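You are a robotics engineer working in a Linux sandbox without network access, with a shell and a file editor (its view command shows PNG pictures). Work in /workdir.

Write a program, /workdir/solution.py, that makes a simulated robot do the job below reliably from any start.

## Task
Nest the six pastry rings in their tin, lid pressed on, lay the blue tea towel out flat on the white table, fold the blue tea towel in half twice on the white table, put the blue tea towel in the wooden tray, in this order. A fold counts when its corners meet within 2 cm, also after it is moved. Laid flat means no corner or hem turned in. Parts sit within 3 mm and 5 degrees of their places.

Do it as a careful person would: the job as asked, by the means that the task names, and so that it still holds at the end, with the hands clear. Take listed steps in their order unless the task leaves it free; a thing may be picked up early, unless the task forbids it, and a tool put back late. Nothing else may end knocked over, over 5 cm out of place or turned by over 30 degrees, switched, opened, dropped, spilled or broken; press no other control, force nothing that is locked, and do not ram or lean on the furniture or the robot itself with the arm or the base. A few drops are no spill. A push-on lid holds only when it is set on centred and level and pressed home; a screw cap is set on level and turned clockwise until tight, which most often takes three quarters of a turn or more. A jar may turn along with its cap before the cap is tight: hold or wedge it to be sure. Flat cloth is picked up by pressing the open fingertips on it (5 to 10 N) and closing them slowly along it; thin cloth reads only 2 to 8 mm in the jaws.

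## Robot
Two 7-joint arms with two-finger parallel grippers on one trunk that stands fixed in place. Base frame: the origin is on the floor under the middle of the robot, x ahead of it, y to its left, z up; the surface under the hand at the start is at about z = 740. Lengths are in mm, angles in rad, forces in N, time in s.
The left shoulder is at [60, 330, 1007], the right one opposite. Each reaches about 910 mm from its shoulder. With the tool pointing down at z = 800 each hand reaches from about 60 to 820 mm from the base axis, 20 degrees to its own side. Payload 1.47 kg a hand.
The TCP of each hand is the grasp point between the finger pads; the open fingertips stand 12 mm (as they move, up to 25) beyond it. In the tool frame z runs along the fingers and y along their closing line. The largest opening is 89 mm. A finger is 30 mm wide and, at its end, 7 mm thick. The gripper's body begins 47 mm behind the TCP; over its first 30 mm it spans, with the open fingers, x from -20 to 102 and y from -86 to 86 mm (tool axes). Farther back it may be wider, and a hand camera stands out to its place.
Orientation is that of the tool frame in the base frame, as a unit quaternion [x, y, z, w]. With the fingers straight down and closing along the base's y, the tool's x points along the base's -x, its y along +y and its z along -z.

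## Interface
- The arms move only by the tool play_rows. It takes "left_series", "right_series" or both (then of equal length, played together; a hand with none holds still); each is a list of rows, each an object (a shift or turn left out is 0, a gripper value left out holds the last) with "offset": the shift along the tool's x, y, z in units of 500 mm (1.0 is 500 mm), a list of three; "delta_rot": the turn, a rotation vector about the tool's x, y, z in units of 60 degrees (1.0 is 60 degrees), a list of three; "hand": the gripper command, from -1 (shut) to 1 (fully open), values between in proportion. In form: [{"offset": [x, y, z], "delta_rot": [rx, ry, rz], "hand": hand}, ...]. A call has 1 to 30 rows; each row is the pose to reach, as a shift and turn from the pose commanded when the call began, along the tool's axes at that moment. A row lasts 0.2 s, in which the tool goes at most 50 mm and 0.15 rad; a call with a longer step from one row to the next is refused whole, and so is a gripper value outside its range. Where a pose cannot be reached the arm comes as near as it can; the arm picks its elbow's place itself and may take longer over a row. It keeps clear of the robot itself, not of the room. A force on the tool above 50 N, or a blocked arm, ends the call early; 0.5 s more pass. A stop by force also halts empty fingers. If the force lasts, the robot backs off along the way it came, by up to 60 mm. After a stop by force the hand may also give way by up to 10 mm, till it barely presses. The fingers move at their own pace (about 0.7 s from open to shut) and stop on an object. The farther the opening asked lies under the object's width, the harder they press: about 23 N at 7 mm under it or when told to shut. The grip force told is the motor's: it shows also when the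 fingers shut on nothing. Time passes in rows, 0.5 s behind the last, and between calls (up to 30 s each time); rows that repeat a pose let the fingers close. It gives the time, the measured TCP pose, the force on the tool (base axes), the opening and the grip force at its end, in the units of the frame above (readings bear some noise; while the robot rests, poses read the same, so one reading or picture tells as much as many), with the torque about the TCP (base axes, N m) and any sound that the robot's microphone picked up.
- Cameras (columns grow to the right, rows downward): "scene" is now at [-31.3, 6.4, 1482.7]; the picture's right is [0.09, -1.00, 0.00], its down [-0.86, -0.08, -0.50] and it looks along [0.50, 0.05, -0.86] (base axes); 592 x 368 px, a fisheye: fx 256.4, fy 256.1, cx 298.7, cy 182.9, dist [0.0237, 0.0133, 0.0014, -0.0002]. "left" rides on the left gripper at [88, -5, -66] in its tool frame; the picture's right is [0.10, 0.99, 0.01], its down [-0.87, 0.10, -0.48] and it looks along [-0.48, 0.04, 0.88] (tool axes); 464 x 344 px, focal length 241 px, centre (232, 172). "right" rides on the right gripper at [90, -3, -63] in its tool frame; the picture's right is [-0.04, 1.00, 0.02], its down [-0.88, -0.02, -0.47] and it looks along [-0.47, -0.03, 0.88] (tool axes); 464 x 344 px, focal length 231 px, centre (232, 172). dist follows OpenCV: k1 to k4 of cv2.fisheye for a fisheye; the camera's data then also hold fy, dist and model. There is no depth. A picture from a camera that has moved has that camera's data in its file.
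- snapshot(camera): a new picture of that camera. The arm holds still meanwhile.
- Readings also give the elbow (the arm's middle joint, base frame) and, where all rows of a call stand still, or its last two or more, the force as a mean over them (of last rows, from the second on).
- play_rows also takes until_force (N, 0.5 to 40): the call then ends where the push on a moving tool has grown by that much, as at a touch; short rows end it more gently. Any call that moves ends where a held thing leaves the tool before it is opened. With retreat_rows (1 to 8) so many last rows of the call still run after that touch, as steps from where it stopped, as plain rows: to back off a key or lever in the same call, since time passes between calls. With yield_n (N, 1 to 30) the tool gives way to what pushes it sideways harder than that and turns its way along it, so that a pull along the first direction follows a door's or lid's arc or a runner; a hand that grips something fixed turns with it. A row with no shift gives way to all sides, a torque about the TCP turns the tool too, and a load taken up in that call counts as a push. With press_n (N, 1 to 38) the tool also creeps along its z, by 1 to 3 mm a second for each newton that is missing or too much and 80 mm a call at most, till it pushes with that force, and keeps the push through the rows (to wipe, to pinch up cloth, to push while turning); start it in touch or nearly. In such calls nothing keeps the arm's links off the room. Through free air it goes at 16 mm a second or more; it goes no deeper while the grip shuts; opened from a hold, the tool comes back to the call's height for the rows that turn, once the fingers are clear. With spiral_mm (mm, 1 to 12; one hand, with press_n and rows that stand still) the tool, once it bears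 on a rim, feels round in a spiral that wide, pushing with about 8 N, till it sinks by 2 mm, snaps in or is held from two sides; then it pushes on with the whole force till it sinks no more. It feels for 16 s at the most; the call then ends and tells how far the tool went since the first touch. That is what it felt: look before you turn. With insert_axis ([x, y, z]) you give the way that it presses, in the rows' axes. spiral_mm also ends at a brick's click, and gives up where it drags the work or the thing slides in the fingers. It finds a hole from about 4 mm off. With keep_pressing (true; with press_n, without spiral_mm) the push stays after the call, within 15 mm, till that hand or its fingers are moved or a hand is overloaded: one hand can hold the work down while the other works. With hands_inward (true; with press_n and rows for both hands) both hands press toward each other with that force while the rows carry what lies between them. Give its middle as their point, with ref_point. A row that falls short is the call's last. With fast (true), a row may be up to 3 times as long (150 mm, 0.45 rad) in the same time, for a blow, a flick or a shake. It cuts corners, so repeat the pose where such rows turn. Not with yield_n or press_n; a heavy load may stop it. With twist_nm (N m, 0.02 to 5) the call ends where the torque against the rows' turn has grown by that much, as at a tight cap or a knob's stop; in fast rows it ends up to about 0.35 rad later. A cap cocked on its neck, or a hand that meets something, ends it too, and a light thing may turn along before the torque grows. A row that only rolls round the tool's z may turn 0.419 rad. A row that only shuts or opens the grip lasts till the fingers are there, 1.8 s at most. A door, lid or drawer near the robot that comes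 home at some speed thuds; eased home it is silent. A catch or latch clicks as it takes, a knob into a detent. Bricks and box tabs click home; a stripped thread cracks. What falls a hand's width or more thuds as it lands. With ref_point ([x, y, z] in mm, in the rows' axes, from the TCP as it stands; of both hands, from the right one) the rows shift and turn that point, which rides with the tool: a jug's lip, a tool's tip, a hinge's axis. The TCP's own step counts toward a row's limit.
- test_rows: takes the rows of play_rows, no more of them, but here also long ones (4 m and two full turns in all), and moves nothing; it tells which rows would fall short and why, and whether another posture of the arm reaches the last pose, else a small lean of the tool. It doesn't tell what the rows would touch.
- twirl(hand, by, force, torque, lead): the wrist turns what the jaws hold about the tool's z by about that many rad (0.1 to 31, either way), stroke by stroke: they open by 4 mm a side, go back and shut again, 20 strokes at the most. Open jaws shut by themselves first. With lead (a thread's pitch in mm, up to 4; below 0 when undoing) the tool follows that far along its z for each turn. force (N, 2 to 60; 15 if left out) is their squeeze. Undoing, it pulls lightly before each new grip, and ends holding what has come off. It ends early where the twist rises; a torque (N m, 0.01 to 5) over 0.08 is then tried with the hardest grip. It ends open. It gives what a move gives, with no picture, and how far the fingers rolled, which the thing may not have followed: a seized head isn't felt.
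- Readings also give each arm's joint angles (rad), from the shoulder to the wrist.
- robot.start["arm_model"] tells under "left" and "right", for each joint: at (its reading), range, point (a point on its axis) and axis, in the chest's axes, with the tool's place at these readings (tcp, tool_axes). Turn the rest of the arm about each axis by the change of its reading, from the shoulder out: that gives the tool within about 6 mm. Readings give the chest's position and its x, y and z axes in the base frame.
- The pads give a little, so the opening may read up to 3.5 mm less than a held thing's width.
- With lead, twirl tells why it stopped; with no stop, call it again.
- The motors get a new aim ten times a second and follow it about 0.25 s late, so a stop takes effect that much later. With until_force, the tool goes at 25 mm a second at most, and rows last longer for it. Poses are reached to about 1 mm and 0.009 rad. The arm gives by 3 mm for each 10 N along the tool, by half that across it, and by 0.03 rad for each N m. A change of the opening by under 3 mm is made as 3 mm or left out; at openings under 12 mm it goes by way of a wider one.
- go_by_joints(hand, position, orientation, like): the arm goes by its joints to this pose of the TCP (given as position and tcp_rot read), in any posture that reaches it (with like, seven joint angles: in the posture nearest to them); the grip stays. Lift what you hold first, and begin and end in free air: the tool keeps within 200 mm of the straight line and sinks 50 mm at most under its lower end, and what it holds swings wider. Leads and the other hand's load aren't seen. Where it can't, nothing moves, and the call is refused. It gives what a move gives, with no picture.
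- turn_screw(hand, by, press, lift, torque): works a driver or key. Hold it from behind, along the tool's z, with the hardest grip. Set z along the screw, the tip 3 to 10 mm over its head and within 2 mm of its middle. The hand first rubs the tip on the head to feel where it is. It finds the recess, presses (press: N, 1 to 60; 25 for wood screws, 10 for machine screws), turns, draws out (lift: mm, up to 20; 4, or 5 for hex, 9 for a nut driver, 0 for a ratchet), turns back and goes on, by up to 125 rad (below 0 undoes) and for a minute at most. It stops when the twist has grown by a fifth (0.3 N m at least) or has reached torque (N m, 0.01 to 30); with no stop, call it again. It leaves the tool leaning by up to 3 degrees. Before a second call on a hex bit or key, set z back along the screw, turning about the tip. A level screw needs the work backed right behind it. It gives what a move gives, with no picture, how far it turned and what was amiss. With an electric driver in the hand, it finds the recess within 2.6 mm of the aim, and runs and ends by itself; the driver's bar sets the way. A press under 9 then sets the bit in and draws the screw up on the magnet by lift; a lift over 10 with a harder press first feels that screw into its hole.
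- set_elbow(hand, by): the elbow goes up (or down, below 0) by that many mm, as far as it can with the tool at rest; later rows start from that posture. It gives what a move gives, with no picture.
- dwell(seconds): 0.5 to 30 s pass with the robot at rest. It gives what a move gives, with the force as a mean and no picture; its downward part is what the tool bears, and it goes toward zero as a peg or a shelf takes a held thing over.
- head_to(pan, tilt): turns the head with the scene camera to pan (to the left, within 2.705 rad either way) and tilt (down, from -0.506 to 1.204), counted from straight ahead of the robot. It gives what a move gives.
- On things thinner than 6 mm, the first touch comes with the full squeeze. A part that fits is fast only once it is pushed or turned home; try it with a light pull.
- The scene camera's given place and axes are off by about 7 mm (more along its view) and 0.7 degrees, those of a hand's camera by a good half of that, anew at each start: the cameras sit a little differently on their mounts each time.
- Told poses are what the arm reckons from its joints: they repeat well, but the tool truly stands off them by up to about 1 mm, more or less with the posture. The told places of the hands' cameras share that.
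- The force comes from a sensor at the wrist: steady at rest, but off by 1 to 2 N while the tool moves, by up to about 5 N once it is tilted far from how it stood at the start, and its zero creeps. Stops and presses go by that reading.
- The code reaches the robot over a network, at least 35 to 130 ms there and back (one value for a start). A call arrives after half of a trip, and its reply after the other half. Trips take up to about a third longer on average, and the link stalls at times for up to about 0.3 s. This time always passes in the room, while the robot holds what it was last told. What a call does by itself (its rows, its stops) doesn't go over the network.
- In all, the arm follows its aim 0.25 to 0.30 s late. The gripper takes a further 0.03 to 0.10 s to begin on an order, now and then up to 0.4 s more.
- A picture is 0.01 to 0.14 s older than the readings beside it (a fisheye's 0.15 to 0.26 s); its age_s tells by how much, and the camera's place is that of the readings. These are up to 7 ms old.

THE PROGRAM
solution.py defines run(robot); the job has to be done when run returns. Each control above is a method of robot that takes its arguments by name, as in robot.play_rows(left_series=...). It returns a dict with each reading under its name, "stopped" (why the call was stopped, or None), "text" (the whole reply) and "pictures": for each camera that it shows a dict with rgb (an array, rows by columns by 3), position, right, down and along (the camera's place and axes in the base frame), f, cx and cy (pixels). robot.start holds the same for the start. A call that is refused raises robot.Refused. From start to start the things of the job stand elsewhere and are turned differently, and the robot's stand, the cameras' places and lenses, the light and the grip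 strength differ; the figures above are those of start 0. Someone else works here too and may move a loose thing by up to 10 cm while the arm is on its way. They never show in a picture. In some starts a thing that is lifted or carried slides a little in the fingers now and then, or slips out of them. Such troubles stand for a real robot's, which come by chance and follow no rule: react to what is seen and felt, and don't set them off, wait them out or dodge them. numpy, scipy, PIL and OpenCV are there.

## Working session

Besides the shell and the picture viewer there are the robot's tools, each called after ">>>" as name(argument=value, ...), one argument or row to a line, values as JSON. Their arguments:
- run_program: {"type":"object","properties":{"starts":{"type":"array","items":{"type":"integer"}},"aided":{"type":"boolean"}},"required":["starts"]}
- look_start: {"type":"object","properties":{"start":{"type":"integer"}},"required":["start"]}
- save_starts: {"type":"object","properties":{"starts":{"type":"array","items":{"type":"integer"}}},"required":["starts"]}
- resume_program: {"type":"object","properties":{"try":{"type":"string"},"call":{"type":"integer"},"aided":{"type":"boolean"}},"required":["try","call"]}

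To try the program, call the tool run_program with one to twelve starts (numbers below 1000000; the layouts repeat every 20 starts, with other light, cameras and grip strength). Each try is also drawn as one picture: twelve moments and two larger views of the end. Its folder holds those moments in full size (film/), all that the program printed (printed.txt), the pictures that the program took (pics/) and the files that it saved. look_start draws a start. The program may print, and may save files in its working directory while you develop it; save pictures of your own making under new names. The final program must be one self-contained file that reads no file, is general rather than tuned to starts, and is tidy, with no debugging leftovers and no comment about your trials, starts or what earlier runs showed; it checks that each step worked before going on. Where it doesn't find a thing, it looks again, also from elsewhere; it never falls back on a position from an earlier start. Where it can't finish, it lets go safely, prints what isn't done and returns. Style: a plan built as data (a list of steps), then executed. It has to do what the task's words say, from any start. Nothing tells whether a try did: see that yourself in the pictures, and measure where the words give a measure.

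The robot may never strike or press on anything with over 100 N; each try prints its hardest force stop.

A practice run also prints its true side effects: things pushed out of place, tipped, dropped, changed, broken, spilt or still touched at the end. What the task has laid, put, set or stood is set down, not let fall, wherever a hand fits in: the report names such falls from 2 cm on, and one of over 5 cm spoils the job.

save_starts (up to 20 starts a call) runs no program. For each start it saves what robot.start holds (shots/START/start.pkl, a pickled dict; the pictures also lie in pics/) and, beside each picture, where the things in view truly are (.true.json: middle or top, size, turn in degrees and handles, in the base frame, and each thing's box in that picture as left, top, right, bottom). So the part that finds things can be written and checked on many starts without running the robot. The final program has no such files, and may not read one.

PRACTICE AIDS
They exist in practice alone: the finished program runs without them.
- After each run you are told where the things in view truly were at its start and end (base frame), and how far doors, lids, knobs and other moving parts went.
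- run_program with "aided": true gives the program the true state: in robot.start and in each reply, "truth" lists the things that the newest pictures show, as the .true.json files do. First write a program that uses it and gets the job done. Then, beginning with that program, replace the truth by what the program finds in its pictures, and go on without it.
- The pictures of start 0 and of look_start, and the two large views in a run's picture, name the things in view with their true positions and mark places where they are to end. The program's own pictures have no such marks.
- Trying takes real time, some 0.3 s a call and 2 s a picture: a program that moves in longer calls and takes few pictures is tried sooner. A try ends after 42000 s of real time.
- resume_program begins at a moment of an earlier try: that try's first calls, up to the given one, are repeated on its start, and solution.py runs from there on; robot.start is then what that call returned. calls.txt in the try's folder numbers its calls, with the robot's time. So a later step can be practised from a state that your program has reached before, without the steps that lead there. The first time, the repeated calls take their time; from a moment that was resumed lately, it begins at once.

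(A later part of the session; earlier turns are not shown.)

```bash
cd /workdir && cat src/25_mount.py src/32_scene.py src/34_cloth.py src/35_arms.py src/40_rig.py
```

```text
# ---------------------------------------------------------------- how the hand cameras sit

# A finger's outline as its camera sees it: two ends of each edge and the way out of the finger,
# in tool axes, counted from the middle of the pad's tip.
FINGER_OUTLINE = (
    ((15.6, 3.0, -0.5), (15.6, 6.0, -0.5), (1, 0, 1)),
    ((10.0, 0.0, 0.1), (-10.0, 0.0, 0.1), (0, -1, 1)),
    ((-14.15, 0.0, -5.0), (-14.15, 0.0, -30.0), (-1, -1, 0)),
    ((15.9, 7.0, -3.0), (15.9, 7.0, -11.0), (1, 1, 0)),
    ((8.1, 13.75, -20.0), (8.1, 13.75, -35.0), (1, 1, 0)),
)
MOUNT_SPREAD = np.array([2.5, 2.5, 7.0, 0.005, 0.005, 0.005])


def finger_outline(opening):
    """Points on both fingers' outlines, and for each a point along the edge and one outside."""
    triples = []
    for side in (1, -1):
        for start, end, outward in FINGER_OUTLINE:
            along = unit(np.subtract(end, start))
            for point in np.linspace(start, end, 8) + [0, opening / 2, fingertip(opening)]:
                triples.append(np.array([point, point + along, point + outward]) * [1, side, 1])
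    return np.array(triples)


def outline_in_picture(view, outline):
    pixels, along, outside = np.moveaxis(view.project(outline), 1, 0)
    normals = (along - pixels)[:, ::-1] * [1, -1]
    normals /= np.linalg.norm(normals, axis=1, keepdims=True)
    return pixels, normals * np.sign(((outside - pixels) * normals).sum(axis=1, keepdims=True))


def fit_mount(view, tcp, axes, opening):
    """The mount error that lays the fingers' known outline on the picture, and the share that fits."""
    outline = tcp + finger_outline(opening) @ axes.T
    grey = view.rgb.mean(axis=-1)

    def read(image, pixels):
        return ndimage.map_coordinates(image, [pixels[..., 1], pixels[..., 0]], order=1, cval=np.nan)

    def contrast(error):
        view.correct(error)
        pixels, normals = outline_in_picture(view, outline)
        return np.nansum(np.tanh(2 * (read(light, pixels + 2.5 * normals) - read(light, pixels - 2.5 * normals))))

    light = ndimage.gaussian_filter(brightness(view.rgb), 1.5)
    shifts = np.mgrid[-10:11:1.5, -10:11:1.5, -21:22:3.5].reshape(3, -1).T
    error = max((np.r_[shift, 0, 0, 0] for shift in shifts), key=contrast)
    for reach in (4.0, 3.0, 3.0):
        view.correct(error)
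        pixels, normals = outline_in_picture(view, outline)
        steps = np.linspace(-reach, reach, 41)
        rise = np.gradient(read(grey, pixels[:, None] + normals[:, None] * steps[:, None]), axis=1)
        seen = np.isfinite(rise).all(axis=1)
        weight = np.maximum(np.nan_to_num(rise), 0) ** 2 + 1e-9
        edges = pixels + normals * ((weight @ steps) / weight.sum(axis=1))[:, None]

        def misfit(values):
            view.correct(values)
            gaps = ((view.project(outline[:, 0]) - edges) * normals).sum(axis=1)
            return np.r_[gaps[seen], 0.5 * values / MOUNT_SPREAD]

        fit = optimize.least_squares(misfit, error, x_scale=MOUNT_SPREAD, loss="soft_l1", f_scale=0.7)
        error = fit.x
    return error, float(np.mean(np.abs(fit.fun[:-6]) < 0.8))


# ---------------------------------------------------------------- the table and the tray


@dataclass
class Frame:
    """A place on the table with a direction; local coordinates run ahead and to the left."""
    origin: np.ndarray
    yaw: float

    @property
    def axes(self):
        return heading(self.yaw + np.array([0, np.pi / 2]))

    def place(self, local):
        return self.origin + np.asarray(local, float) @ self.axes

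    def local(self, xy):
        return (np.asarray(xy, float)[..., :2] - self.origin) @ self.axes.T


def rectangle(size):
    """Corners about the origin, counter-clockwise from the near right one."""
    return np.array([(-1, -1), (1, -1), (1, 1), (-1, 1)]) * np.asarray(size) / 2


def find_front_edge(views, z):
    """The table's frame: its origin lies on the front edge, straight ahead of the robot."""
    depths, across = np.arange(170.0, 450.0, 2.0), np.arange(-260.0, 400.0, 6.0)
    yaws = np.radians(np.arange(-14, 14.1, 0.25))
    rise = np.zeros((len(yaws), len(depths)))
    for row, yaw in zip(rise, yaws):
        points = at(depths[:, None, None] * [1, 0] + across[:, None] * heading(yaw + np.pi / 2), z)
        for colours, seen in (view.sample(points) for view in views):
            slope = ndimage.gaussian_filter1d(brightness(colours), 1.5, axis=0, order=1)
            row += (np.tanh(30 * slope) * seen).sum(axis=1)
    yaw, depth = np.unravel_index(rise.argmax(), rise.shape)
    return Frame(np.array([depths[depth], 0.0]), yaws[yaw])


def find_tray(view, z, guesses):
    """The tray's frame, by laying its outline on the picture near the guesses, and how well it fits."""
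    red, blue = view.tints()
    wood = (red - blue - brightness(view.rgb)).astype(np.float32)
    corners = rectangle(TRAY_SIZE)
    sides = np.linspace(corners, np.roll(corners, -1, axis=0), 14)[1:-1].reshape(-1, 2)
    normals = np.tile([(0, -1), (1, 0), (0, 1), (-1, 0)], (12, 1))

    def fit(values, band):
        spin = np.exp(1j * values[:, 2:])
        points, outward = (np.stack([(part @ [1, 1j] * spin).real, (part @ [1, 1j] * spin).imag], axis=-1)
                           for part in (sides, normals))
        points = points + values[:, None, :2]
        height = z + TRAY_HEIGHT * (((points - view.position[:2]) * outward).sum(axis=-1) > 0)
        (inner, seen), (outer, _) = (view.sample(at(points + way * outward, height), wood) for way in (-band, band))
        return (np.tanh(2.5 * (inner - outer)) * seen).mean(axis=1)

    values = np.array([[*guess.origin, guess.yaw] for guess in guesses])
    steps = np.mgrid[-2:3, -2:3, -2:3].reshape(3, -1).T * [1, 1, 1 / 150]
    for band in (14.0, 8.0, 5.0, 3.0):
        values = (values[np.argsort(-fit(values, 1.7 * band))[:4], None] + 0.6 * band * steps).reshape(-1, 3)
    scores = fit(values, 4.0)
    return Frame(values[scores.argmax(), :2], values[scores.argmax(), 2]), float(scores.max())


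# ---------------------------------------------------------------- the towel in pictures


@dataclass
class Tip:
    """A place where the towel's outline comes to a point."""
    place: np.ndarray
    inward: np.ndarray
    angle: float


@dataclass
class Sheet:
    """A four-sided outline: its corners, counter-clockwise from the near right one, and its deepest flaw."""
    corners: np.ndarray
    flaw: float

    def measures(self, length, width, slack):
        """Whether it is a clean rectangle of this length ahead and this width across."""
        sides = np.linalg.norm(self.corners - np.roll(self.corners, -1, axis=0), axis=1)
        return self.flaw < slack and np.abs(sides - [length, width] * 2).max() < slack


def grown(mask, by, grid):
    return ndimage.distance_transform_edt(~mask) * grid.cell <= by


def dye_map(views, points):
    """How blue these points look in the nearest pictures, and which of them any picture shows."""
    dye, seen = 0.0, 0.0
    for view in views:
        red, blue = view.tints()
        values, in_view = view.sample(points, (blue - red) * (blue > -0.12))
        weight = in_view / np.linalg.norm(points - view.position, axis=-1) ** 8
        dye, seen = dye + values * weight, seen + weight
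    return dye / (seen + 1e-60), seen > 0


def blue_squares(dye, grid):
    """The largest group of the towel's squares."""
    squares = dye > max(0.3, 0.55 * np.percentile(dye, 99.8))
    squares = ndimage.binary_opening(squares, iterations=int(np.ceil(1.4 / grid.cell)))
    return squares & largest_patch(grown(squares, 15, grid))


def towel_mask(views, grid, z, table):
    """The cells of the table that the towel covers: its blue squares and the pale stripes beside them."""
    dye, seen = dye_map(views, at(grid.xy, z))
    seen &= table.local(grid.xy)[..., 0] > 0
    squares = blue_squares(dye * seen, grid)
    if squares.sum() * grid.cell ** 2 < 600:
        raise Stuck("the towel is not in sight")
    near = grown(squares, 16, grid) & seen
    around = grown(near, 25, grid) & ~near & seen
    mask = near & (dye > 0.075 + np.clip(np.median(dye[around]) if around.any() else 0, -0.03, 0.05))
    return largest_patch(ndimage.binary_fill_holes(~grown(~grown(mask, 14, grid), 14, grid)))


def outline(mask, grid):
    """Points along a patch's border, 2 mm apart."""
    contours, _ = cv2.findContours(mask.astype(np.uint8), cv2.RETR_EXTERNAL, cv2.CHAIN_APPROX_NONE)
    points = ndimage.gaussian_filter1d(grid.place(max(contours, key=len)[:, 0, ::-1]), 1.5, axis=0, mode="wrap")
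    points = np.vstack([points, points[:1]])
    run = np.r_[0, np.cumsum(np.linalg.norm(np.diff(points, axis=0), axis=1))]
    return np.stack([np.interp(np.arange(0, run[-1], 2.0), run, axis) for axis in points.T], axis=-1)


def tip_at(border, index):
    """The tip at a point of the border; where straight edges meet there, it is their crossing."""
    sides = [border[(index + way * np.arange(8, 36)) % len(border)] for way in (1, -1)]
    middles = [side.mean(axis=0) for side in sides]
    ways = [unit(np.linspace(-1, 1, len(side)) @ side) for side in sides]
    angle = float(np.arccos(np.clip(ways[0] @ ways[1], -1, 1)))
    runs = np.linalg.lstsq(np.transpose([ways[0], -ways[1]]), middles[1] - middles[0], rcond=None)[0]
    crossing = middles[0] + runs[0] * ways[0]
    if abs(angle - np.pi / 2) < 0.35 and distance(crossing, border[index]) < 13:
        return Tip(crossing, unit(ways[0] + ways[1]), angle)
    return Tip(border[index], unit(np.mean(middles, axis=0) - border[index]), angle)


def find_tips(border):
    """The border's outward points."""
    chord = np.roll(border, -20, axis=0) - np.roll(border, 20, axis=0)
    out = border - np.roll(border, 20, axis=0)
    sense = np.sign(cv2.contourArea(border.astype(np.float32), oriented=True))
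    bulge = sense * (out[:, 0] * chord[:, 1] - out[:, 1] * chord[:, 0]) / (np.linalg.norm(chord, axis=1) + 1e-9)
    peaks = (bulge > 16) & (bulge == ndimage.maximum_filter1d(bulge, 31, mode="wrap"))
    return [tip_at(border, index) for index in np.flatnonzero(peaks)]


def farthest_tip(border, direction):
    return tip_at(border, int(np.argmax(border @ direction)))


def fit_sheet(border, yaw):
    """The four straight sides that fit a border, as seen looking along this yaw."""
    turned = yaw + wrap(np.radians(cv2.minAreaRect(border.astype(np.float32))[2]) - yaw, np.pi / 2)
    normals, offsets = [], []
    for outward in turned + np.pi / 2 * np.arange(-2, 2):
        side = Frame(np.zeros(2), outward)
        out, along = side.local(border).T
        fitted = chosen = (out > out.max() - 45) & (np.abs(along - along.mean()) < 0.44 * np.ptp(along))
        if chosen.sum() < 10:
            raise Stuck("the towel does not have four sides")
        for _ in range(4):
            slope, offset = np.polyfit(along[fitted], out[fitted], 1)
            off = np.abs(out - slope * along - offset)
            fitted = chosen & (off <= np.percentile(off[chosen], 75))
        normals.append(side.place((1.0, -slope)))
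        offsets.append(offset)
    corners = np.array([np.linalg.solve([normals[i], normals[i - 3]], [offsets[i], offsets[i - 3]]) for i in range(4)])
    off = np.abs(border @ np.transpose(normals) - offsets).min(axis=1)
    blunt = np.linalg.norm(border - corners[:, None], axis=-1).min(axis=1)
    return Sheet(corners, float(max(off.max(), blunt.max())))


# ---------------------------------------------------------------- what the arms can do

# A hand as balls in tool axes (x, y, z, radius): fingers, body, camera and wrist.
HAND_BALLS = np.array([(0, 0, 10, 24), (0, 0, -20, 34), (0, 42, -70, 36), (0, -42, -70, 36),
                       (0, 0, -115, 52), (0, 0, -170, 50), (0, 0, -240, 62),
                       (95, 0, -76, 32), (62, 0, -115, 22)], float)


def clearance(tool, other):
    """The gap between two hands."""
    first, second = (hand[:3] + HAND_BALLS[:, :3] @ tool_axes(hand).T for hand in (tool, other))
    apart = np.linalg.norm(first[:, None] - second, axis=-1)
    return float((apart - HAND_BALLS[:, 3] - HAND_BALLS[:, 3:]).min())


def arm_slack(hand, tool):
    """How much farther the arm could stretch."""
    fingers = tool_axes(tool)[:, 2]
    wrist = tool[:3] - WRIST_LENGTH * fingers - at(SHOULDER[hand], SHOULDER_Z)
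    crank = unit(np.cross(fingers, [-wrist[1], wrist[0], 0]))
    return ARM_LENGTH - float(np.linalg.norm(wrist - WRIST_CRANK * crank))


def tips_at(xy, z, yaw, lean=(0.0, 0.0), opening=0.0):
    """The pose that puts the middle between the fingertips at a place."""
    tool = pose(xy, z, yaw, lean)
    tool[:3] -= fingertip(opening) * tool_axes(tool)[:, 2]
    return tool


def reaching(hand, xy, z, yaw, lean=(0.0, 0.0)):
    """Like tips_at, with the fingers leaning outward as far as it takes to get there."""
    outward = unit(np.subtract(xy[:2], SHOULDER[hand]))
    tools = [tips_at(xy, z, yaw, lean + extra * outward) for extra in np.arange(0, 1.3, 0.025)]
    return max(tools, key=lambda tool: min(arm_slack(hand, tool), 0.0))


def wrist_turn(hand, xy, yaw):
    """How far a yaw turns the wrist from the middle of its range."""
    return abs(SIDE[hand] * (yaw - bearing(np.subtract(xy[:2], SHOULDER[hand]))) - np.pi)


def yaw_choices(hand, xy, yaw, period=np.pi):
    """The yaws that are the same to the jaws and that the wrist can take."""
    yaws = yaw + period * np.arange(-round(12 / period), round(12 / period) + 1)
    return [choice for choice in yaws if wrist_turn(hand, xy, choice) <= WRIST_RANGE]


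# ---------------------------------------------------------------- the robot


class Rig:
    """The robot, moved by tool poses in the base frame."""

    def __init__(self, robot):
        self.robot = robot
        self.now = robot.start
        self.mount = {}
        self.white = {}
        self.aim = {}
        for hand in HANDS:
            outward = bearing(self.position(hand)[:2] - SHOULDER[hand])
            wrist = self.now[f"{hand}_joint angles"][-1] + np.pi
            self.aim[hand] = self.measured(hand, outward + SIDE[hand] * wrist)

    def position(self, hand):
        return np.array(self.now[f"{hand}_position"], float)

    def axes(self, hand):
        return Rotation.from_quat(self.now[f"{hand}_tcp_rot"]).as_matrix()

    def opening(self, hand):
        return float(self.now[f"{hand}_gripper_width"])

    def force(self, hand):
        return np.array(self.now[f"{hand}_contact_force"], float)

    def measured(self, hand, near_yaw=None):
        near_yaw = self.aim[hand][3] if near_yaw is None else near_yaw
        axes = self.axes(hand)
        lean = unit(axes[:2, 2]) * np.arccos(np.clip(-axes[2, 2], -1, 1))
        yaw = bearing(turn([-lean[1], lean[0], 0]) @ -axes[:, 0])
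        position = self.position(hand)
        return pose(position, position[2], near_yaw + wrap(yaw - near_yaw), lean)

    def call(self, control, **arguments):
        try:
            reply = getattr(self.robot, control)(**arguments)
        except self.robot.Refused as refusal:
            raise Stuck(f"the robot refused: {refusal}") from refusal
        if "left_position" in reply:
            self.now = reply
        return reply

    def look(self, camera):
        picture = self.call("snapshot", camera=camera)["pictures"][camera]
        view = View(picture, self.mount.get(camera))
        view.white = self.white.get(camera)
        if camera in self.mount:
            view.hide_gripper(self.position(camera), self.axes(camera), self.opening(camera), 1.5)
        return view

    def rows(self, hand, path, openings=None):
        origin, axes = self.aim[hand][:3], tool_axes(self.aim[hand])
        rows = [{"offset": ((tool[:3] - origin) @ axes / 500).tolist(),
                 "delta_rot": (turn_vector(axes.T @ tool_axes(tool)) * 3 / np.pi).tolist()}
                for tool in path]
        for row, opening in zip(rows, [] if openings is None else openings):
            row["hand"] = float(np.clip(2 * opening / OPEN - 1, -1, 1))
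        return rows

    def paths(self, goals, step, hold=0):
        """Rows' poses through each hand's waypoints, at most `step` apart and in time with each other."""
        corners = np.array([np.vstack([self.aim[hand], goals[hand]]) for hand in goals])
        legs = []
        for start, end in zip(np.moveaxis(corners, 1, 0), np.moveaxis(corners, 1, 0)[1:]):
            way = np.linalg.norm((end - start).reshape(-1, 2, 3), axis=-1) / [step, 0.13]
            legs.extend(np.linspace(start, end, max(int(np.ceil(way.max() - 1e-6)), 1) + 1)[1:])
        return dict(zip(goals, np.moveaxis(np.array(legs + legs[-1:] * hold), 1, 0)))

    def move(self, goals, step=45.0, hold=0, opening=None, **options):
        """Take the hands through their waypoints; True if nothing ended the move early."""
        paths = self.paths(goals, step, hold)
        count = len(next(iter(paths.values())))
        openings = None if opening is None else np.broadcast_to(opening, count)
        for part in np.array_split(np.arange(count), -(-count // 30)):
            series = {f"{hand}_series": self.rows(hand, path[part], None if opening is None else openings[part])
                      for hand, path in paths.items()}
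            reply = self.call("play_rows", **series, **options)
            early = reply["stopped"] or "out of reach" in reply["text"]
            for hand, path in paths.items():
                reached = np.linalg.norm(path[part, :3] - self.position(hand), axis=1).argmin()
                self.aim[hand] = path[part[reached if early else -1]].copy()
                self.follow(hand, 0.0 if early else 2.5)
            if early:
                return False
        return True

    def follow(self, hand, slack):
        """Rows count from the commanded pose: where the tool is not there, count from the tool."""
        measured = self.measured(hand)
        for part, limit in ((slice(0, 3), slack), (slice(3, 6), 0.02)):
            if distance(measured[part], self.aim[hand][part]) > limit:
                self.aim[hand][part] = measured[part]

    def go(self, hand, *waypoints, **options):
        return self.move({hand: waypoints}, **options)

    def shift(self, hands, xy=(0.0, 0.0), z=0.0, **options):
        return self.move({hand: shifted(self.aim[hand], xy, z) for hand in hands}, **options)

    def grip(self, hands, opening):
        self.shift(hands, opening=opening)
```

```bash
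cd /workdir && cat src/50_bench.py src/60_tin.py src/90_plan.py
```

```text
# ---------------------------------------------------------------- getting to know the table

SWEEPS = ((90, 240), (170, 350), (20, 290))  # depths behind the front edge at which the hands look
CLEAR = 115.0  # a TCP this far over the table passes over everything on it


class Bench:
    """The table and where things stand on it."""

    def __init__(self, robot):
        self.rig = Rig(robot)
        self.z = ROUGH_TABLE_Z
        self.grid = Grid((150, -750), (1050, 750), 5.0)
        self.cloth = np.zeros(self.grid.shape, bool)
        self.table = self.tray = self.tin = None
        self.parts = []

    def travel(self, goals, **options):
        """Go to these poses over the things on the table."""
        ways = {}
        for hand, goal in goals.items():
            ways[hand] = np.array([self.rig.aim[hand], goal, goal])
            ways[hand][:2, 2] = np.maximum(ways[hand][:2, 2], self.z + CLEAR)
        if not self.rig.move(ways, **options):
            raise Stuck("an arm did not get to its place")

    def park(self, *hands):
        goals = {hand: pose((250, 480 * SIDE[hand]), 1080, SIDE[hand] * np.pi / 2) for hand in hands}
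        if any(distance(self.rig.aim[hand][:3], goals[hand][:3]) > 20 for hand in hands):
            self.travel(goals, opening=OPEN)

    def sweep(self, depths):
        """Pictures from both hands as they pass along the table."""
        views = {hand: [] for hand in HANDS}
        for depth, way in zip(depths, (1, -1)):
            for middle in (155, 5, -145)[::way]:
                self.rig.move({hand: reaching(hand, self.table.place((depth, middle + 175 * SIDE[hand])),
                                              self.z + 175, SIDE[hand] * np.pi / 2) for hand in HANDS}, hold=1)
                for hand in HANDS:
                    views[hand].append(self.rig.look(hand))
        return views

    def calibrate(self):
        """Find how the hand cameras sit, from their own fingers against the table."""
        fits = {hand: [] for hand in HANDS}
        for depth, middle in ((90, 155), (90, 5), (180, 80), (240, -60)):
            self.travel({hand: pose(self.table.place((depth, middle + 175 * SIDE[hand])), self.z + 200,
                                    SIDE[hand] * np.pi / 2) for hand in HANDS}, opening=OPEN)
            for hand in HANDS:
                view = self.rig.look(hand)
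                fits[hand].append(fit_mount(view, self.rig.position(hand), self.rig.axes(hand), self.rig.opening(hand)))
                self.rig.mount[hand] = max(fits[hand], key=lambda fit: fit[1])[0]
            if all(max(share for _, share in fits[hand]) > 0.9 for hand in HANDS):
                break

    def note(self, views):
        """Take stock of the parts and of the cloths in a sweep's pictures."""
        parts, votes = [], np.zeros(self.grid.shape)
        for view in views["left"] + views["right"]:
            below = view.position[:2] + 110 * unit(view.axes[2, :2])
            parts += spot_parts(view, Grid.around(below, 230, 1.0), self.z)
            red, blue = view.tints()
            dyed, seen = view.sample(at(self.grid.xy, self.z + 20), np.maximum(blue, 0) - red)
            votes += np.where(dyed > 0.22, 1.0, -1.0) * seen
        self.parts = [part for part in distinct(parts) if self.table.local(part.centre)[0] > -20]
        self.cloth = ndimage.binary_opening(ndimage.binary_closing(votes > 0, iterations=3), iterations=2)
        self.cloth &= self.table.local(self.grid.xy)[..., 0] > 30

    def off_tray(self, xy):
        return (np.abs(self.tray.local(xy)) - np.divide(TRAY_SIZE, 2)).max(axis=-1)

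    def room(self, xy, without=None):
        """How far places lie from the cloths, the tray and the parts."""
        xy = np.asarray(xy)
        gaps = [self.grid.sample(ndimage.distance_transform_edt(~self.cloth) * self.grid.cell, xy), self.off_tray(xy)]
        gaps += [np.linalg.norm(xy - part.centre, axis=-1) - part.radius for part in self.parts if part is not without]
        return np.min(gaps, axis=0)

    def bare_spot(self, near):
        """A free place on the table that both hands reach."""
        xy = self.grid.xy.reshape(-1, 2)
        stretch = np.max([np.linalg.norm(xy - SHOULDER[hand], axis=1) for hand in HANDS], axis=0)
        room = np.minimum(self.room(xy), self.table.local(xy)[:, 0] - 10)
        effort = 0.05 * np.linalg.norm(xy - near, axis=1) + np.maximum(stretch - EASY_REACH + 20, 0)
        return xy[np.argmax(np.minimum(room, 70) - effort)]

    def touch_table(self):
        rig, spot = self.rig, self.bare_spot(self.table.place((150, 0)))
        self.park("right")
        self.travel({"left": tips_at(spot, self.z + 50, np.pi / 2)}, opening=0)
        for rise, step in ((0, 5.0), (4, 1.0)):
            rig.shift(["left"], z=rise)
            if rig.go("left", tips_at(spot, self.z - 25, np.pi / 2), step=step, until_force=3):
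                raise Stuck("the table was not felt")
        felt = rig.position("left")[2] - fingertip(0)
        if abs(felt - self.z) > 18:
            raise Stuck("something lay where the table was to be felt")
        self.z = felt

    def find_tray(self):
        """The tray, roughly from the head and then closely from the right hand."""
        guesses = [Frame(self.table.place((depth, side)), self.table.yaw + yaw) for depth in range(140, 540, 20)
                   for side in range(-800, 200, 20) for yaw in (-0.3, -0.15, 0, 0.15, 0.3)]
        self.park(*HANDS)
        rough, _ = find_tray(self.rig.look("scene"), self.z, guesses)
        self.travel({"right": reaching("right", rough.place((-20, 20)), self.z + 260, rough.yaw - np.pi / 2)})
        self.tray, score = find_tray(self.rig.look("right"), self.z, [rough])
        if score < 0.45:
            raise Stuck("the tray was not found")

    def explore(self):
        self.rig.call("head_to", pan=0.0, tilt=0.9)
        self.park(*HANDS)
        self.table = find_front_edge([self.rig.look("scene")], self.z)
        self.find_tray()
        self.calibrate()
        views = self.sweep(SWEEPS[0])
        self.rig.white = {hand: np.median([table_white(view) for view in views[hand]], axis=0) for hand in HANDS}
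        self.note(views)
        self.touch_table()
        self.table = find_front_edge(views["left"] + views["right"], self.z)
        self.note(views)


# ---------------------------------------------------------------- the rings and the lid

GRIP_DEPTH = 9.0
CARRY = 45.0  # a carried part's lower edge, over the table
AHEAD = 50.0  # the TCP stands this far beyond a part that its camera looks at
TIN_YAW = np.pi / 2
CENTRED = 1.6


class TinWork:
    """Nests the rings and closes the tin. The left hand does it; the right one hands over far parts."""

    def __init__(self, bench):
        self.bench, self.rig = bench, bench.rig
        self.tin = None
        self.hollow = np.zeros(2)  # the innermost ring's centre, from the tin's

    def grip_yaw(self, hand, part):
        """The yaw at which the fingers, and the camera's view, are freest of the part's neighbours."""
        half = grip_radius(part.radius)
        fingers = [(x, side * (half + y)) for x in (-15, 0, 15) for y in (2, 10, 22) for side in (1, -1)]
        yaws = np.array(yaw_choices(hand, part.centre, self.rig.aim[hand][3], np.pi / 12))
        room = self.bench.room([Frame(part.centre, yaw).place(fingers + [(-half - 30, 0)]) for yaw in yaws], part)
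        room = np.minimum(room, 12)
        return yaws[np.argmax(room.min(axis=1) + room.mean(axis=1) - np.abs(yaws - self.rig.aim[hand][3]))]

    def inspect(self, part):
        """Look at a part from close by: the part as it is now, and the hand that stands over it."""
        bench = self.bench
        for _ in range(3):
            near = distance(part.centre, SHOULDER["left"]) < EASY_REACH or part.centre[1] > 0
            hand = "left" if near or part.radius == TIN_RADIUS else "right"
            yaw = TIN_YAW if part.radius == TIN_RADIUS else self.grip_yaw(hand, part)
            bench.park(OTHER[hand])
            bench.travel({hand: reaching(hand, part.centre + 0.7 * AHEAD * heading(yaw), bench.z + 90, yaw)}, opening=OPEN)
            expected = part
            seen = spot_parts(self.rig.look(hand), Grid.around(expected.centre, 150, 0.7), bench.z)
            part = min(seen, key=lambda other: distance(other.centre, expected.centre), default=None)
            bench.parts = distinct(seen + [old for old in bench.parts if distance(old.centre, expected.centre) > 55])
            if part is None or distance(part.centre, expected.centre) > 40:
                break
            if distance(part.centre, expected.centre) < 8 and part.radius == expected.radius and part in bench.parts:
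                return part, hand
        return None, None

    def locate(self, radius):
        """The part with this radius, and the hand over it; the table is searched again if it has gone."""
        bench = self.bench
        for depths in (None, *SWEEPS):
            if depths:
                bench.park(*HANDS)
                bench.note(bench.sweep(depths))
            tried = []
            for _ in range(4):
                likely = [part for part in bench.parts if abs(part.radius - radius) < 5
                          and (part.radius == LID_RADIUS) == (radius == LID_RADIUS)
                          and all(distance(part.centre, place) > 15 for place in tried)]
                if likely:
                    best = max(likely, key=lambda part: part.score - 0.15 * abs(part.radius - radius))
                    tried.append(best.centre)
                    part, hand = self.inspect(best)
                    if part and part.radius == radius:
                        return part, hand
        raise Stuck("a part was not found")

    def holding(self, hand, radius):
        return -4.5 < self.rig.opening(hand) - 2 * grip_radius(radius) < 2.5

    def grip_pose(self, radius, xy, lift, yaw):
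        """The pose that holds a part with its lower edge this far over the table."""
        top = KNOB_TOP if radius == LID_RADIUS else RING_HEIGHT
        return tips_at(xy, self.bench.z + lift + top - GRIP_DEPTH, yaw, opening=2 * grip_radius(radius))

    def pick(self, hand, part):
        rig, width = self.rig, 2 * grip_radius(part.radius)
        grip = self.grip_pose(part.radius, part.centre, 0, rig.aim[hand][3])
        rig.go(hand, shifted(grip, z=60), shifted(grip, z=GRIP_DEPTH + 16), step=25, opening=width + 13)
        if not rig.go(hand, grip, step=5, until_force=6):
            raise Stuck("the fingers met something beside a part")
        rig.grip([hand], width - 8)
        if not self.holding(hand, part.radius):
            rig.grip([hand], width + 13)
        rig.go(hand, shifted(grip, z=CARRY), step=20)
        if not self.holding(hand, part.radius):
            raise Stuck("a part was not in the grip")

    def carry(self, hand, part, xy, yaw):
        """Carry a part low over the table, round the cloths and away from the edge."""
        bench, start, goal = self.bench, self.rig.aim[hand], self.grip_pose(part.radius, xy, CARRY, yaw)
        bends = Grid.around((start + goal) / 2, 180, 30).xy.reshape(-1, 2)
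        ways = np.concatenate([np.linspace(start[:2], bends, 15), np.linspace(bends, goal[:2], 15)])
        gaps = bench.grid.sample(ndimage.distance_transform_edt(~bench.cloth) * bench.grid.cell, ways)
        crowded = np.maximum(part.radius + 25 - np.minimum(gaps, bench.table.local(ways)[..., 0]), 0).sum(axis=0)
        bend = (start + goal) / 2
        bend[:2] = bends[np.argmin(crowded + np.linalg.norm(np.diff(ways, axis=0), axis=-1).sum(axis=0))]
        arrived = self.rig.go(hand, bend, goal, step=30, hold=1)
        part.centre = self.rig.position(hand)[:2]
        if not (arrived and self.holding(hand, part.radius)):
            raise Stuck("a part did not arrive in the grip")

    def set_down(self, hand, part):
        rig, spot = self.rig, self.bench.bare_spot(part.centre)
        self.carry(hand, part, spot, SIDE[hand] * np.pi / 2)
        rig.shift([hand], z=-CARRY - 1, step=4, until_force=3)
        rig.grip([hand], 2 * grip_radius(part.radius) + 13)
        rig.shift([hand], z=60)

    def fetch(self, radius):
        """Bring a part over the tin in the left hand."""
        self.tin = self.tin or self.locate(TIN_RADIUS)[0]
        part, hand = self.locate(radius)
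        self.pick(hand, part)
        if hand == "right":
            self.set_down(hand, part)
            return self.fetch(radius)
        self.carry(hand, part, self.tin.centre + AHEAD * heading(TIN_YAW), TIN_YAW)
        centre, score = trace_tin(self.rig.look(hand), self.tin.centre, self.bench.z, 4.0)
        if score < 0.33:
            self.set_down(hand, part)
            raise Stuck("the tin was no longer in its place")
        self.tin.centre = centre
        return part

    def lower_into_tin(self, part, entry, seat, lift, slack):
        """Let a part in at one place and down to another; if it jams, put it back on the table."""
        rig = self.rig
        over, inside, down = (self.grip_pose(part.radius, xy, height, TIN_YAW) for xy, height in
                              ((entry, TIN_HEIGHT + 5), (entry, max(lift, RING_HEIGHT - 2)), (seat, lift)))
        rig.go("left", shifted(over, z=3), step=25)
        rig.follow("left", 0.0)
        rig.go("left", over, inside, down, step=3, until_force=4)
        if not self.holding("left", part.radius):
            raise Stuck("a part left the grip over the tin")
        if rig.position("left")[2] > down[2] + slack:
            rig.go("left", shifted(over, z=3), step=20)
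            self.set_down("left", part)
            raise Stuck("a part did not go into its place")
        self.bench.parts.remove(part)

    def look_at_tin(self):
        place = self.tin.centre + AHEAD * heading(TIN_YAW)
        self.rig.go("left", shifted(self.rig.aim["left"], z=20), pose(place, self.bench.z + 95, TIN_YAW), step=30, hold=1)
        return self.rig.look("left")

    def measure_nested(self, radius):
        """Whether this ring is the innermost one on the tin's floor; notes where it stands."""
        view = self.look_at_tin()
        self.tin.centre, _ = trace_tin(view, self.tin.centre, self.bench.z, 5.0)
        traces = {size: trace_nested(view, self.tin.centre, size, self.bench.z + TIN_FLOOR)
                  for size in RING_RADII if 0 <= size - radius < 5}
        centre, score = traces[radius]
        nested = score >= max(0.17, *(other for _, other in traces.values()))
        if nested:
            self.hollow = centre - self.tin.centre
        return nested

    def centre_ring(self, radius, overshoot):
        """Dip a corner of the shut fingers into the innermost ring and push it to the middle."""
        tilt, depth, ahead = 0.75, 3.0, heading(TIN_YAW)
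        section = Frame(np.zeros(2), TIN_YAW).place(rectangle((2 * depth, 2 * FINGER_THICKNESS)))
        push = -unit(self.hollow)
        reach = overshoot + min(np.sqrt((corner @ push) ** 2 + (radius - WALL) ** 2 - corner @ corner) - corner @ push
                                for corner in section)

        def corner_at(offset, z):
            middle = self.tin.centre + offset + FINGER_WIDTH / 2 * np.cos(tilt) * -ahead
            top = self.bench.z + TIN_FLOOR + RING_HEIGHT
            return tips_at(middle, top + z + FINGER_WIDTH / 2 * np.sin(tilt), TIN_YAW, -tilt * ahead)

        self.rig.go("left", corner_at(self.hollow, 25), corner_at(self.hollow, 8), opening=0)
        self.rig.follow("left", 0.0)
        self.rig.go("left", corner_at(self.hollow, -depth), corner_at(reach * push, -depth), step=2, until_force=4)
        self.rig.go("left", corner_at((reach - 1) * push, 25), step=15)

    def nest(self, radius):
        if self.tin is None:
            self.tin, _ = self.locate(TIN_RADIUS)
            nested = self.measure_nested(radius)
        else:
            nested = False
        if not nested:
            ring = self.fetch(radius)
            entry = self.tin.centre + self.hollow
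            seat = entry - self.hollow * min(1.0, 1.0 / (np.linalg.norm(self.hollow) + 1e-9))
            fits = np.hypot(radius + 3.5 + FINGER_THICKNESS, FINGER_WIDTH / 2) < TIN_RADIUS - WALL
            tips = 1.0 + (TIN_FLOOR + RING_HEIGHT if fits else TIN_HEIGHT)
            self.lower_into_tin(ring, entry, seat, tips + GRIP_DEPTH - RING_HEIGHT, 8.0)
            self.rig.grip(["left"], 2 * radius + 5)
        for overshoot in (0.6, 1.1, 1.6, 1.0):
            if not self.measure_nested(radius):
                raise Stuck("the ring does not stand in the tin")
            if np.linalg.norm(self.hollow) < CENTRED:
                return
            self.centre_ring(radius, overshoot)
        raise Stuck("the ring stays off centre")

    def close(self):
        rig, lid = self.rig, self.fetch(LID_RADIUS)
        self.lower_into_tin(lid, self.tin.centre, self.tin.centre, LID_SEAT, 4.0)
        for force in (14, 22, 30, 38, 38):
            rig.shift(["left"], hold=7, press_n=force)
            if "snap" in rig.now["text"]:
                break
        else:
            rig.shift(["left"], z=20, step=10)
            self.bench.parts.append(lid)
            self.set_down("left", lid)
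            raise Stuck("the lid did not snap on")
        self.bench.tin = self.tin
        rig.grip(["left"], 45)
        rig.shift(["left"], z=60)

    def let_go(self):
        """Set down what a hand still holds, and forget where the tin stood."""
        self.tin = None
        for hand in HANDS:
            if self.rig.now[f"{hand}_grasp_force"] > 5 and self.rig.opening(hand) > 10:
                self.rig.shift([hand], z=40)
                self.set_down(hand, Part(self.rig.position(hand)[:2], self.rig.opening(hand) / 2, 0.0))


def grip_radius(radius):
    return KNOB_RADIUS if radius == LID_RADIUS else radius


# ---------------------------------------------------------------- the plan


@dataclass
class Step:
    """A step of the job. Its functions raise Stuck where they fail.

    check: looks whether the step's result holds; the steps without one test theirs as they go.
    """
    name: str
    work: Callable
    let_go: Callable
    tries: int
    check: Optional[Callable] = None


def make_plan(bench):
    tin, towel, park = TinWork(bench), TowelWork(bench), partial(bench.park, *HANDS)
    return [
        Step("look over the table", bench.explore, park, 3),
        *[Step(f"nest the {name} ring", partial(tin.nest, radius), tin.let_go, 7)
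          for name, radius in zip(RING_NAMES, RING_RADII)],
        Step("press the lid on", tin.close, tin.let_go, 7),
        Step("lay the towel out flat", towel.spread, towel.let_go, 10, partial(towel.sheet, 0)),
        Step("fold the towel in half", partial(towel.fold, 0), towel.let_go, 5, partial(towel.sheet, 1)),
        Step("fold the towel in half again", partial(towel.fold, 1), towel.let_go, 5, partial(towel.sheet, 2)),
        Step("put the towel in the tray", towel.put_away, towel.let_go, 4, towel.check_put_away),
        Step("clear the hands", park, park, 2),
    ]


def succeeds(step, action):
    try:
        if action:
            action()
    except Stuck as trouble:
        print(f"{step.name}: {trouble}")
        return False
    return True


def run(robot):
    """Work through the plan; after a failure, go on behind the last step whose result still holds."""
    plan, done = make_plan(Bench(robot)), 0
    while done < len(plan):
        step = plan[done]
        if succeeds(step, step.work) and succeeds(step, step.check):
            done += 1
            continue
        succeeds(step, step.let_go)
        step.tries -= 1
        if not step.tries:
            print("Not done:", "; ".join(step.name for step in plan[done:-1]))
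            return
        while done and not succeeds(plan[done - 1], plan[done - 1].check):
            done -= 1
    print("Done.")
```

```bash
cd /workdir && for f in dev/z9.py dev/z7.py dev/par.py dev/y_base.py dev/lim.py dev/y6.py dev/mk.sh dev/mkres.sh dev/mkx.sh dev/lg.sh dev/pm.py dev/yr.py; do echo "=== $f"; cat $f; done
```

```text
=== dev/z9.py
def gaps(c): return [int(distance(c[i],c[j])) for i in range(4) for j in range(i)]
def clasp(self,hand,place,inward,yaw,tilt):
    def jaws(ahead,height,width):
        return tips_at(place+(ahead+np.cos(tilt)*width/2)*inward,self.bench.z+height+np.sin(tilt)*width/2,yaw,tilt*inward,width)
    B=30; du,dz=B*np.sin(tilt),-B*np.cos(tilt)
    self.carry({hand:[jaws(-15,50,OPEN),jaws(-15,dz,OPEN)]},step=20,opening=OPEN)
    self.carry({hand:[jaws(u+du,z+dz,OPEN) for u,z in ((2,0),(6,12),(12,23),(21,33))]},step=7)
    snap(self.rig,hand,'raised')
    widths=np.linspace(OPEN,0,9)[1:]
    self.carry({hand:[jaws(21+du,33+dz,w) for w in widths]},opening=widths)
    self.holding.add(hand)
def exp(b,w):
    rig,hands,lane=b.rig,w.hands,w.lane
    def rep(tag,cams=('right',)):
        vs=[snap(rig,cam,tag) for cam in cams]; c=towel(tag+' call %d'%STATE['calls']); print(tag,max(gaps(c)),np.c_[lane.local(c),c[:,2]-b.z].round().astype(int).tolist(),[rig.opening(h) for h in HANDS]); return vs
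    c=w.sheet(1).corners
    src=Frame((c[0]+c[3])/2,bearing(c[3]-c[0])-np.pi/2); dst=Frame(lane.place((-24,-10)),lane.yaw)
    def pads(f,z=0): return {h:shifted(hands.resting(h,f.place((110,SIDE[h]*135)),f.yaw+SIDE[h]*np.pi/2,(0,0),50),z=z) for h in HANDS}
    hands.carry(together(pads(src,60),pads(src,3)),opening=50)
    rig.move(together(pads(src,3),pads(src,3),pads(src,3),pads(dst,3)),step=12,press_n=3)
    rig.shift(HANDS,z=100)
    c=dst.place(src.local(c)); rep('slid'); print(lane.local(c).round().tolist())
    edge=Frame(c[3],bearing(c[2]-c[3])); width=distance(c[2],c[3])
    swing=-np.pi/2; turns=(2.5,1)
    hands.carry(together(*[w.abreast(130,150,290,turns,swing=part*swing) for part in (0.5,1)]),step=45)
    hands.carry({'left':hands.spot('left',c[2],100),'right':hands.spot('right',c[3],100)})
    clasp(hands,'right',lane.place((-19,lane.local(c[3])[1])),-lane.axes[1],lane.yaw-np.pi,TILT)
    rep('clasped')
    hands.scoop({'left':Tip(c[2],unit((-1,-1)@edge.axes),1.57)},{'left':edge.yaw+0.75*np.pi},46,rise=1.5)
    ins={'left':(28,28),'right':(30,5)}
    span=width-33-3
    held=partial(w.abreast,span=span,turns=(3,1),tilts=(0.25,0)); depth=130
    hands.carry(together(held(depth,200,swing=swing),*[held(depth,335,swing=p*swing) for p in (1,.8,.6,.4,.2,0)]),step=25)
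    rep('hung',('scene',))
    if np.sort(np.array(TRUTH['blue tea towel']['own_corners'])[:,2])[2]<b.z+280: return
    hands.carry(together(held(-45,335),held(-45,250),held(40,225),held(325,125)),step=25)
    def lower(vs):
        border=w.border(vs,lane.place((100,0)),220)
        t={h:farthest_tip(border,(-1,SIDE[h]*0.6)@lane.axes) for h in HANDS}; print('  seen',[r1(lane.local(x.place)) for x in t.values()])
        return t
    lower(rep('trailed',HANDS))
    def line():
        tc=np.array(TRUTH['blue tea towel']['own_corners']); low=tc[np.argsort(tc[:,2])[:2]].mean(0)[:2]
        return Frame(low+width/2*lane.axes[1],lane.yaw)
    def st(f,ahead,h,lean,tu=turns): return {hd:hands.spot(hd,f.place((ahead+ins[hd][0],SIDE[hd]*(width/2-ins[hd][1]))),h,f.yaw+SIDE[hd]*t*np.pi/2,(lean,-0.25*(hd=='left'))@f.axes) for hd,t in zip(HANDS,tu)}
    f=line(); hands.carry(together(st(f,110,110,0,(3,1)),st(f,60,85,0.2),st(f,20,50,0.4)),step=15,hold=1)
    lower(rep('near',HANDS)); f=line()
    hands.carry(st(f,0,20,0.5),step=10,hold=1); rep('down')
    hands.release(HANDS,30); hands.carry(st(f,-25,50,0.5),opening=70); hands.carry(st(f,20,130,0))
    rep('released',HANDS)
    print(w.sheet(2))
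=== dev/z7.py
def gaps(c): return [int(distance(c[i],c[j])) for i in range(4) for j in range(i)]
def exp(b,w):
    rig,hands,lane=b.rig,w.hands,w.lane
    def rep(tag,cams=('right',)):
        vs=[snap(rig,cam,tag) for cam in cams]; c=towel(tag+' call %d'%STATE['calls']); print(tag,max(gaps(c)),np.c_[lane.local(c),c[:,2]-b.z].round().astype(int).tolist(),rig.opening('right')); return vs
    c=fit_sheet(w.survey(160,150),lane.yaw).corners
    b.park('left')
    tip=Tip(c[3],unit(unit(c[0]-c[3])+unit(c[2]-c[3])),np.pi/2)
    yaw=easy_yaw('right',tip.place,bearing(tip.inward)+np.pi/2,-0.75*np.pi)
    hands.scoop({'right':tip},{'right':yaw},W,rise=RISE,beyond=0); rep('scooped')
    target=b.tray.place((TOWEL_LENGTH/4,TOWEL_WIDTH/4)); inward=unit(b.tray.origin-target)
    yaw+=wrap(bearing(inward)-bearing(c[1]-c[3]))
    def over(back,height,lean=0.0): return hands.spot('right',target+(50+back)*inward,TRAY_FLOOR+height,yaw,lean*inward)
    hands.carry({'right':hands.spot('right',c.mean(axis=0),290)},step=20); rep('hung',('scene',))
    hands.carry({'right':[over(235,285),over(235,225),over(195,180),over(90,70),over(25,32),over(0,16,-0.6)]},step=20); rep('down')
    hands.release(['right'],30); hands.carry({'right':over(0,45,-0.6)},opening=80); hands.carry({'right':over(0,110,-0.3)}); rep('released',('right','scene'))
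=== dev/par.py
TILT=0.5
=== dev/y_base.py
import inspect as _insp, traceback
def _fmt(x):
    if isinstance(x,Part): return 'Part(%s r%.0f %.2f)'%(r1(x.centre),x.radius,x.score)
    if isinstance(x,Tip): return 'Tip(%s to%.0f a%.2f)'%(r1(x.place),np.degrees(bearing(x.inward)),x.angle)
    if isinstance(x,Sheet): return 'Sheet(%s sides%s flaw%.1f)'%(x.corners.astype(int).tolist(),np.linalg.norm(x.corners-np.roll(x.corners,-1,0),axis=1).astype(int).tolist(),x.flaw)
    if isinstance(x,Frame): return 'Frame(%s %.1f)'%(r1(x.origin),np.degrees(x.yaw))
    if isinstance(x,np.ndarray): return str(r1(x)) if x.size<13 else 'array%s'%(x.shape,)
    if isinstance(x,(float,np.floating)): return '%.2f'%x
    if isinstance(x,(tuple,list)): return '('+', '.join(map(_fmt,x[:12]))+')'
    if isinstance(x,dict): return '{'+', '.join(k+':'+_fmt(v) for k,v in x.items())+'}'
    if isinstance(x,(View,Grid)) or hasattr(x,'rig'): return '.'
    return str(x)[:300]
def traced(f,name,after=None):
    def w(*a,**k):
        old=STATE['tag']; STATE['tag']=name
        try: r=f(*a,**k)
        finally: STATE['tag']=old
        log('<',name,_fmt(a),'->',_fmt(r),after(*a) if after else ''); return r
    return w
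def trace(cls,*names,after=None):
    for n in names:
        if cls is None: globals()[n]=traced(globals()[n],n,after)
        else: setattr(cls,n,traced(getattr(cls,n),n,after))
def tintruth(*a):
    if 'ring tin' not in TRUTH: return ''
    c=np.array(TRUTH['ring tin']['centre'])
    return 'TRUE tin %s '%c[:2]+' '.join('%s%s/%s'%(k[:7],(np.array(t['centre'])-c).astype(int),t.get('tilt')) for k,t in TRUTH.items() if ('pastry' in k or 'lid' in k) and distance(t['centre'][:2],c[:2])<45)
trace(Bench,'touch_table','find_tray','note','calibrate',after=lambda b,*a:_fmt((b.z,b.table,b.tray,b.parts)))
trace(TinWork,'inspect','pick','set_down','centre_ring','lower_into_tin')
trace(TinWork,'measure_nested','fetch',after=lambda t,*a:_fmt((t.tin,t.hollow))+tintruth())
trace(None,'trace_nested')
def _tw(*a):
    t=TRUTH.get('blue tea towel'); return 'TOWEL %s open %s'%(np.array(t['own_corners']).astype(int).tolist(),t['lies_open']) if t else ''
trace(TowelWork,*[n for n in vars(TowelWork) if n.startswith(('take_','open_','lay_','fold','put_','check','hang','sheet'))],after=_tw)
trace(None,'fit_sheet',after=_tw)
trace(Hands,'stretch','gather','scoop',after=lambda h,*a:_fmt([h.rig.opening(k) for k in HANDS]))
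def save_state(b):
    log('STATE',STATE['calls'],repr(dict(z=float(b.z),table=(b.table.origin.tolist(),float(b.table.yaw)),tray=(b.tray.origin.tolist(),float(b.tray.yaw)),tin=b.tin.centre.tolist(),mount={h:m.tolist() for h,m in b.rig.mount.items()},white={h:m.tolist() for h,m in b.rig.white.items()})))
def load_state(b,s):
    b.z=s['z']; b.table=Frame(np.array(s['table'][0]),s['table'][1]); b.tray=Frame(np.array(s['tray'][0]),s['tray'][1]); b.tin=Part(np.array(s['tin']),TIN_RADIUS,1); b.rig.mount={h:np.array(m) for h,m in s['mount'].items()}; b.rig.white={h:np.array(m) for h,m in s['white'].items()}
=== dev/lim.py
LIMIT_MIN=22
=== dev/y6.py
# full plan with logging and a wall-clock limit
T0=time.time(); LIMIT=LIMIT_MIN*60
_succ=succeeds; _mk=make_plan; B=[]
class TimeUp(Exception): pass
def make_plan(b): B.append(b); return _mk(b)
def succeeds(step,action):
    b=B[0]
    if action is step.work:
        if time.time()-T0>LIMIT and 'flat' in step.name: raise TimeUp
        if 'flat' in step.name and len(B)==1: B.append(0); save_state(b)
        log('STEP',step.name,'call',STATE['calls'],'min %.0f'%((time.time()-T0)/60))
    try:
        if action: action()
    except Stuck as e:
        log('STUCK',e); print(step.name+':',str(e)[-70:]); return False
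    return True
def _after(name,cams):
    f=getattr(TowelWork,name)
    def w(self,*a):
        r=f(self,*a)
        for c in cams: snap(self.rig,c,'after_'+name)
        towel(name); return r
    setattr(TowelWork,name,w)
_after('lay_flat',HANDS)
_run=run
def run(robot):
    try: _run(robot)
    except TimeUp: print('time up')
=== dev/mk.sh
#!/bin/bash
# usage: mk.sh experiment.py  -> solution.py = src + helpers + experiment
cd /workdir; cat src/*.py dev/x_base.py "$@" > solution.py; python3 -m py_compile solution.py
=== dev/mkres.sh
#!/bin/bash
# mkres.sh rundir first last : solution that loads the state of that run and does cloth stages first..last
cd /workdir
S=$(grep -h '^STATE' $1/log.txt | tail -1 | cut -d' ' -f3-)
cat > dev/yr.py <<F
def run(robot):
    begin(robot); b=Bench(robot); w=TowelWork(b); load_state(b,$S); save_state(b)
    try:
        for n,f in list(enumerate((w.open_out,w.lay_flat,lambda:w.fold(0),lambda:w.fold(1),w.put_away,w.check_put_away)))[$2:$3+1]:
            f(); snap(b.rig,'scene','after%d'%n); towel('after%d call %d'%(n,STATE['calls']))
    except Stuck as e: log('STUCK',e); print('STUCK',e); snap(b.rig,'scene','stuck'); towel('stuck')
F
bash dev/mk.sh dev/y_base.py dev/yr.py
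=== dev/mkx.sh
#!/bin/bash
# mkx.sh rundir experiment.py : solution that loads the state of that run and calls exp(b,w)
cd /workdir
S=$(grep -h '^STATE' $1/log.txt | tail -1 | cut -d' ' -f3-)
cat > dev/yr.py <<F
def run(robot):
    begin(robot); b=Bench(robot); w=TowelWork(b); load_state(b,$S); save_state(b)
    try: exp(b,w)
    except Stuck as e: log('STUCK',e); print('STUCK',e); snap(b.rig,'scene','stuck'); towel('stuck')
F
shift
bash dev/mk.sh dev/y_base.py "$@" dev/yr.py
=== dev/lg.sh
#!/bin/bash
for d in "$@"; do echo == $d; sed -n '/^STATE/,$p' $d/log.txt | grep -v -E "^  #|^STATE|^< (take_tip|take_any|take_low|take_cor|open|lay|fold|sheet|put|check|hang )" | sed -E 's/\(\., //; s/ -> None//; s/ +/ /g; s/, /,/g; s/ \{\}$//; /^< (hanging|take_next)/s/TOWEL.*//; s/\(array\([0-9,]*\),[-0-9.]*\) -> //' | cut -c1-230; done
=== dev/pm.py
import sys, cv2, numpy as np, pickle
# usage: pm.py out scale cols pkl-files...
out,sc,cols=sys.argv[1],float(sys.argv[2]),int(sys.argv[3])
ims=[]
for f in sys.argv[4:]:
    im=pickle.load(open(f,'rb'))['pic']['rgb'][:,:,::-1]; im=cv2.resize(im,None,fx=sc,fy=sc,interpolation=cv2.INTER_CUBIC if sc>1 else cv2.INTER_AREA)
    cv2.putText(im,f.split('/')[-1][5:-4],(4,14),0,0.45,(0,255,255),1); ims.append(im)
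H=max(i.shape[0] for i in ims);W=max(i.shape[1] for i in ims)
ims=[cv2.copyMakeBorder(i,0,H-i.shape[0],0,W-i.shape[1],0) for i in ims]
while len(ims)%cols: ims.append(np.zeros_like(ims[0]))
cv2.imwrite(out,np.vstack([np.hstack(ims[j:j+cols]) for j in range(0,len(ims),cols)]))
=== dev/yr.py
def run(robot):
    begin(robot); b=Bench(robot); w=TowelWork(b); load_state(b,{'z': 735.5413601349978, 'table': ([266.0, 0.0], 0.08726646259971647), 'tray': ([493.8415034872211, -318.9572530912113], 0.1036297857297023), 'tin': [480.395775255473, 278.7024979596676], 'mount': {'left': [2.3963257792798434, 0.4112530691826595, 9.05384218207482, -0.0026316823277998946, -0.0005021938698954417, -0.0034263499007253463], 'right': [1.3537800309157635, 1.2158316140510619, 5.142902673255952, 0.01252614192836766, -0.0016459231634735967, -0.0061774677138436394]}, 'white': {'left': [148.5, 122.0, 113.0], 'right': [130.0, 101.0, 93.0]}}); save_state(b)
    try: exp(b,w)
    except Stuck as e: log('STUCK',e); print('STUCK',e); snap(b.rig,'scene','stuck'); towel('stuck')
```

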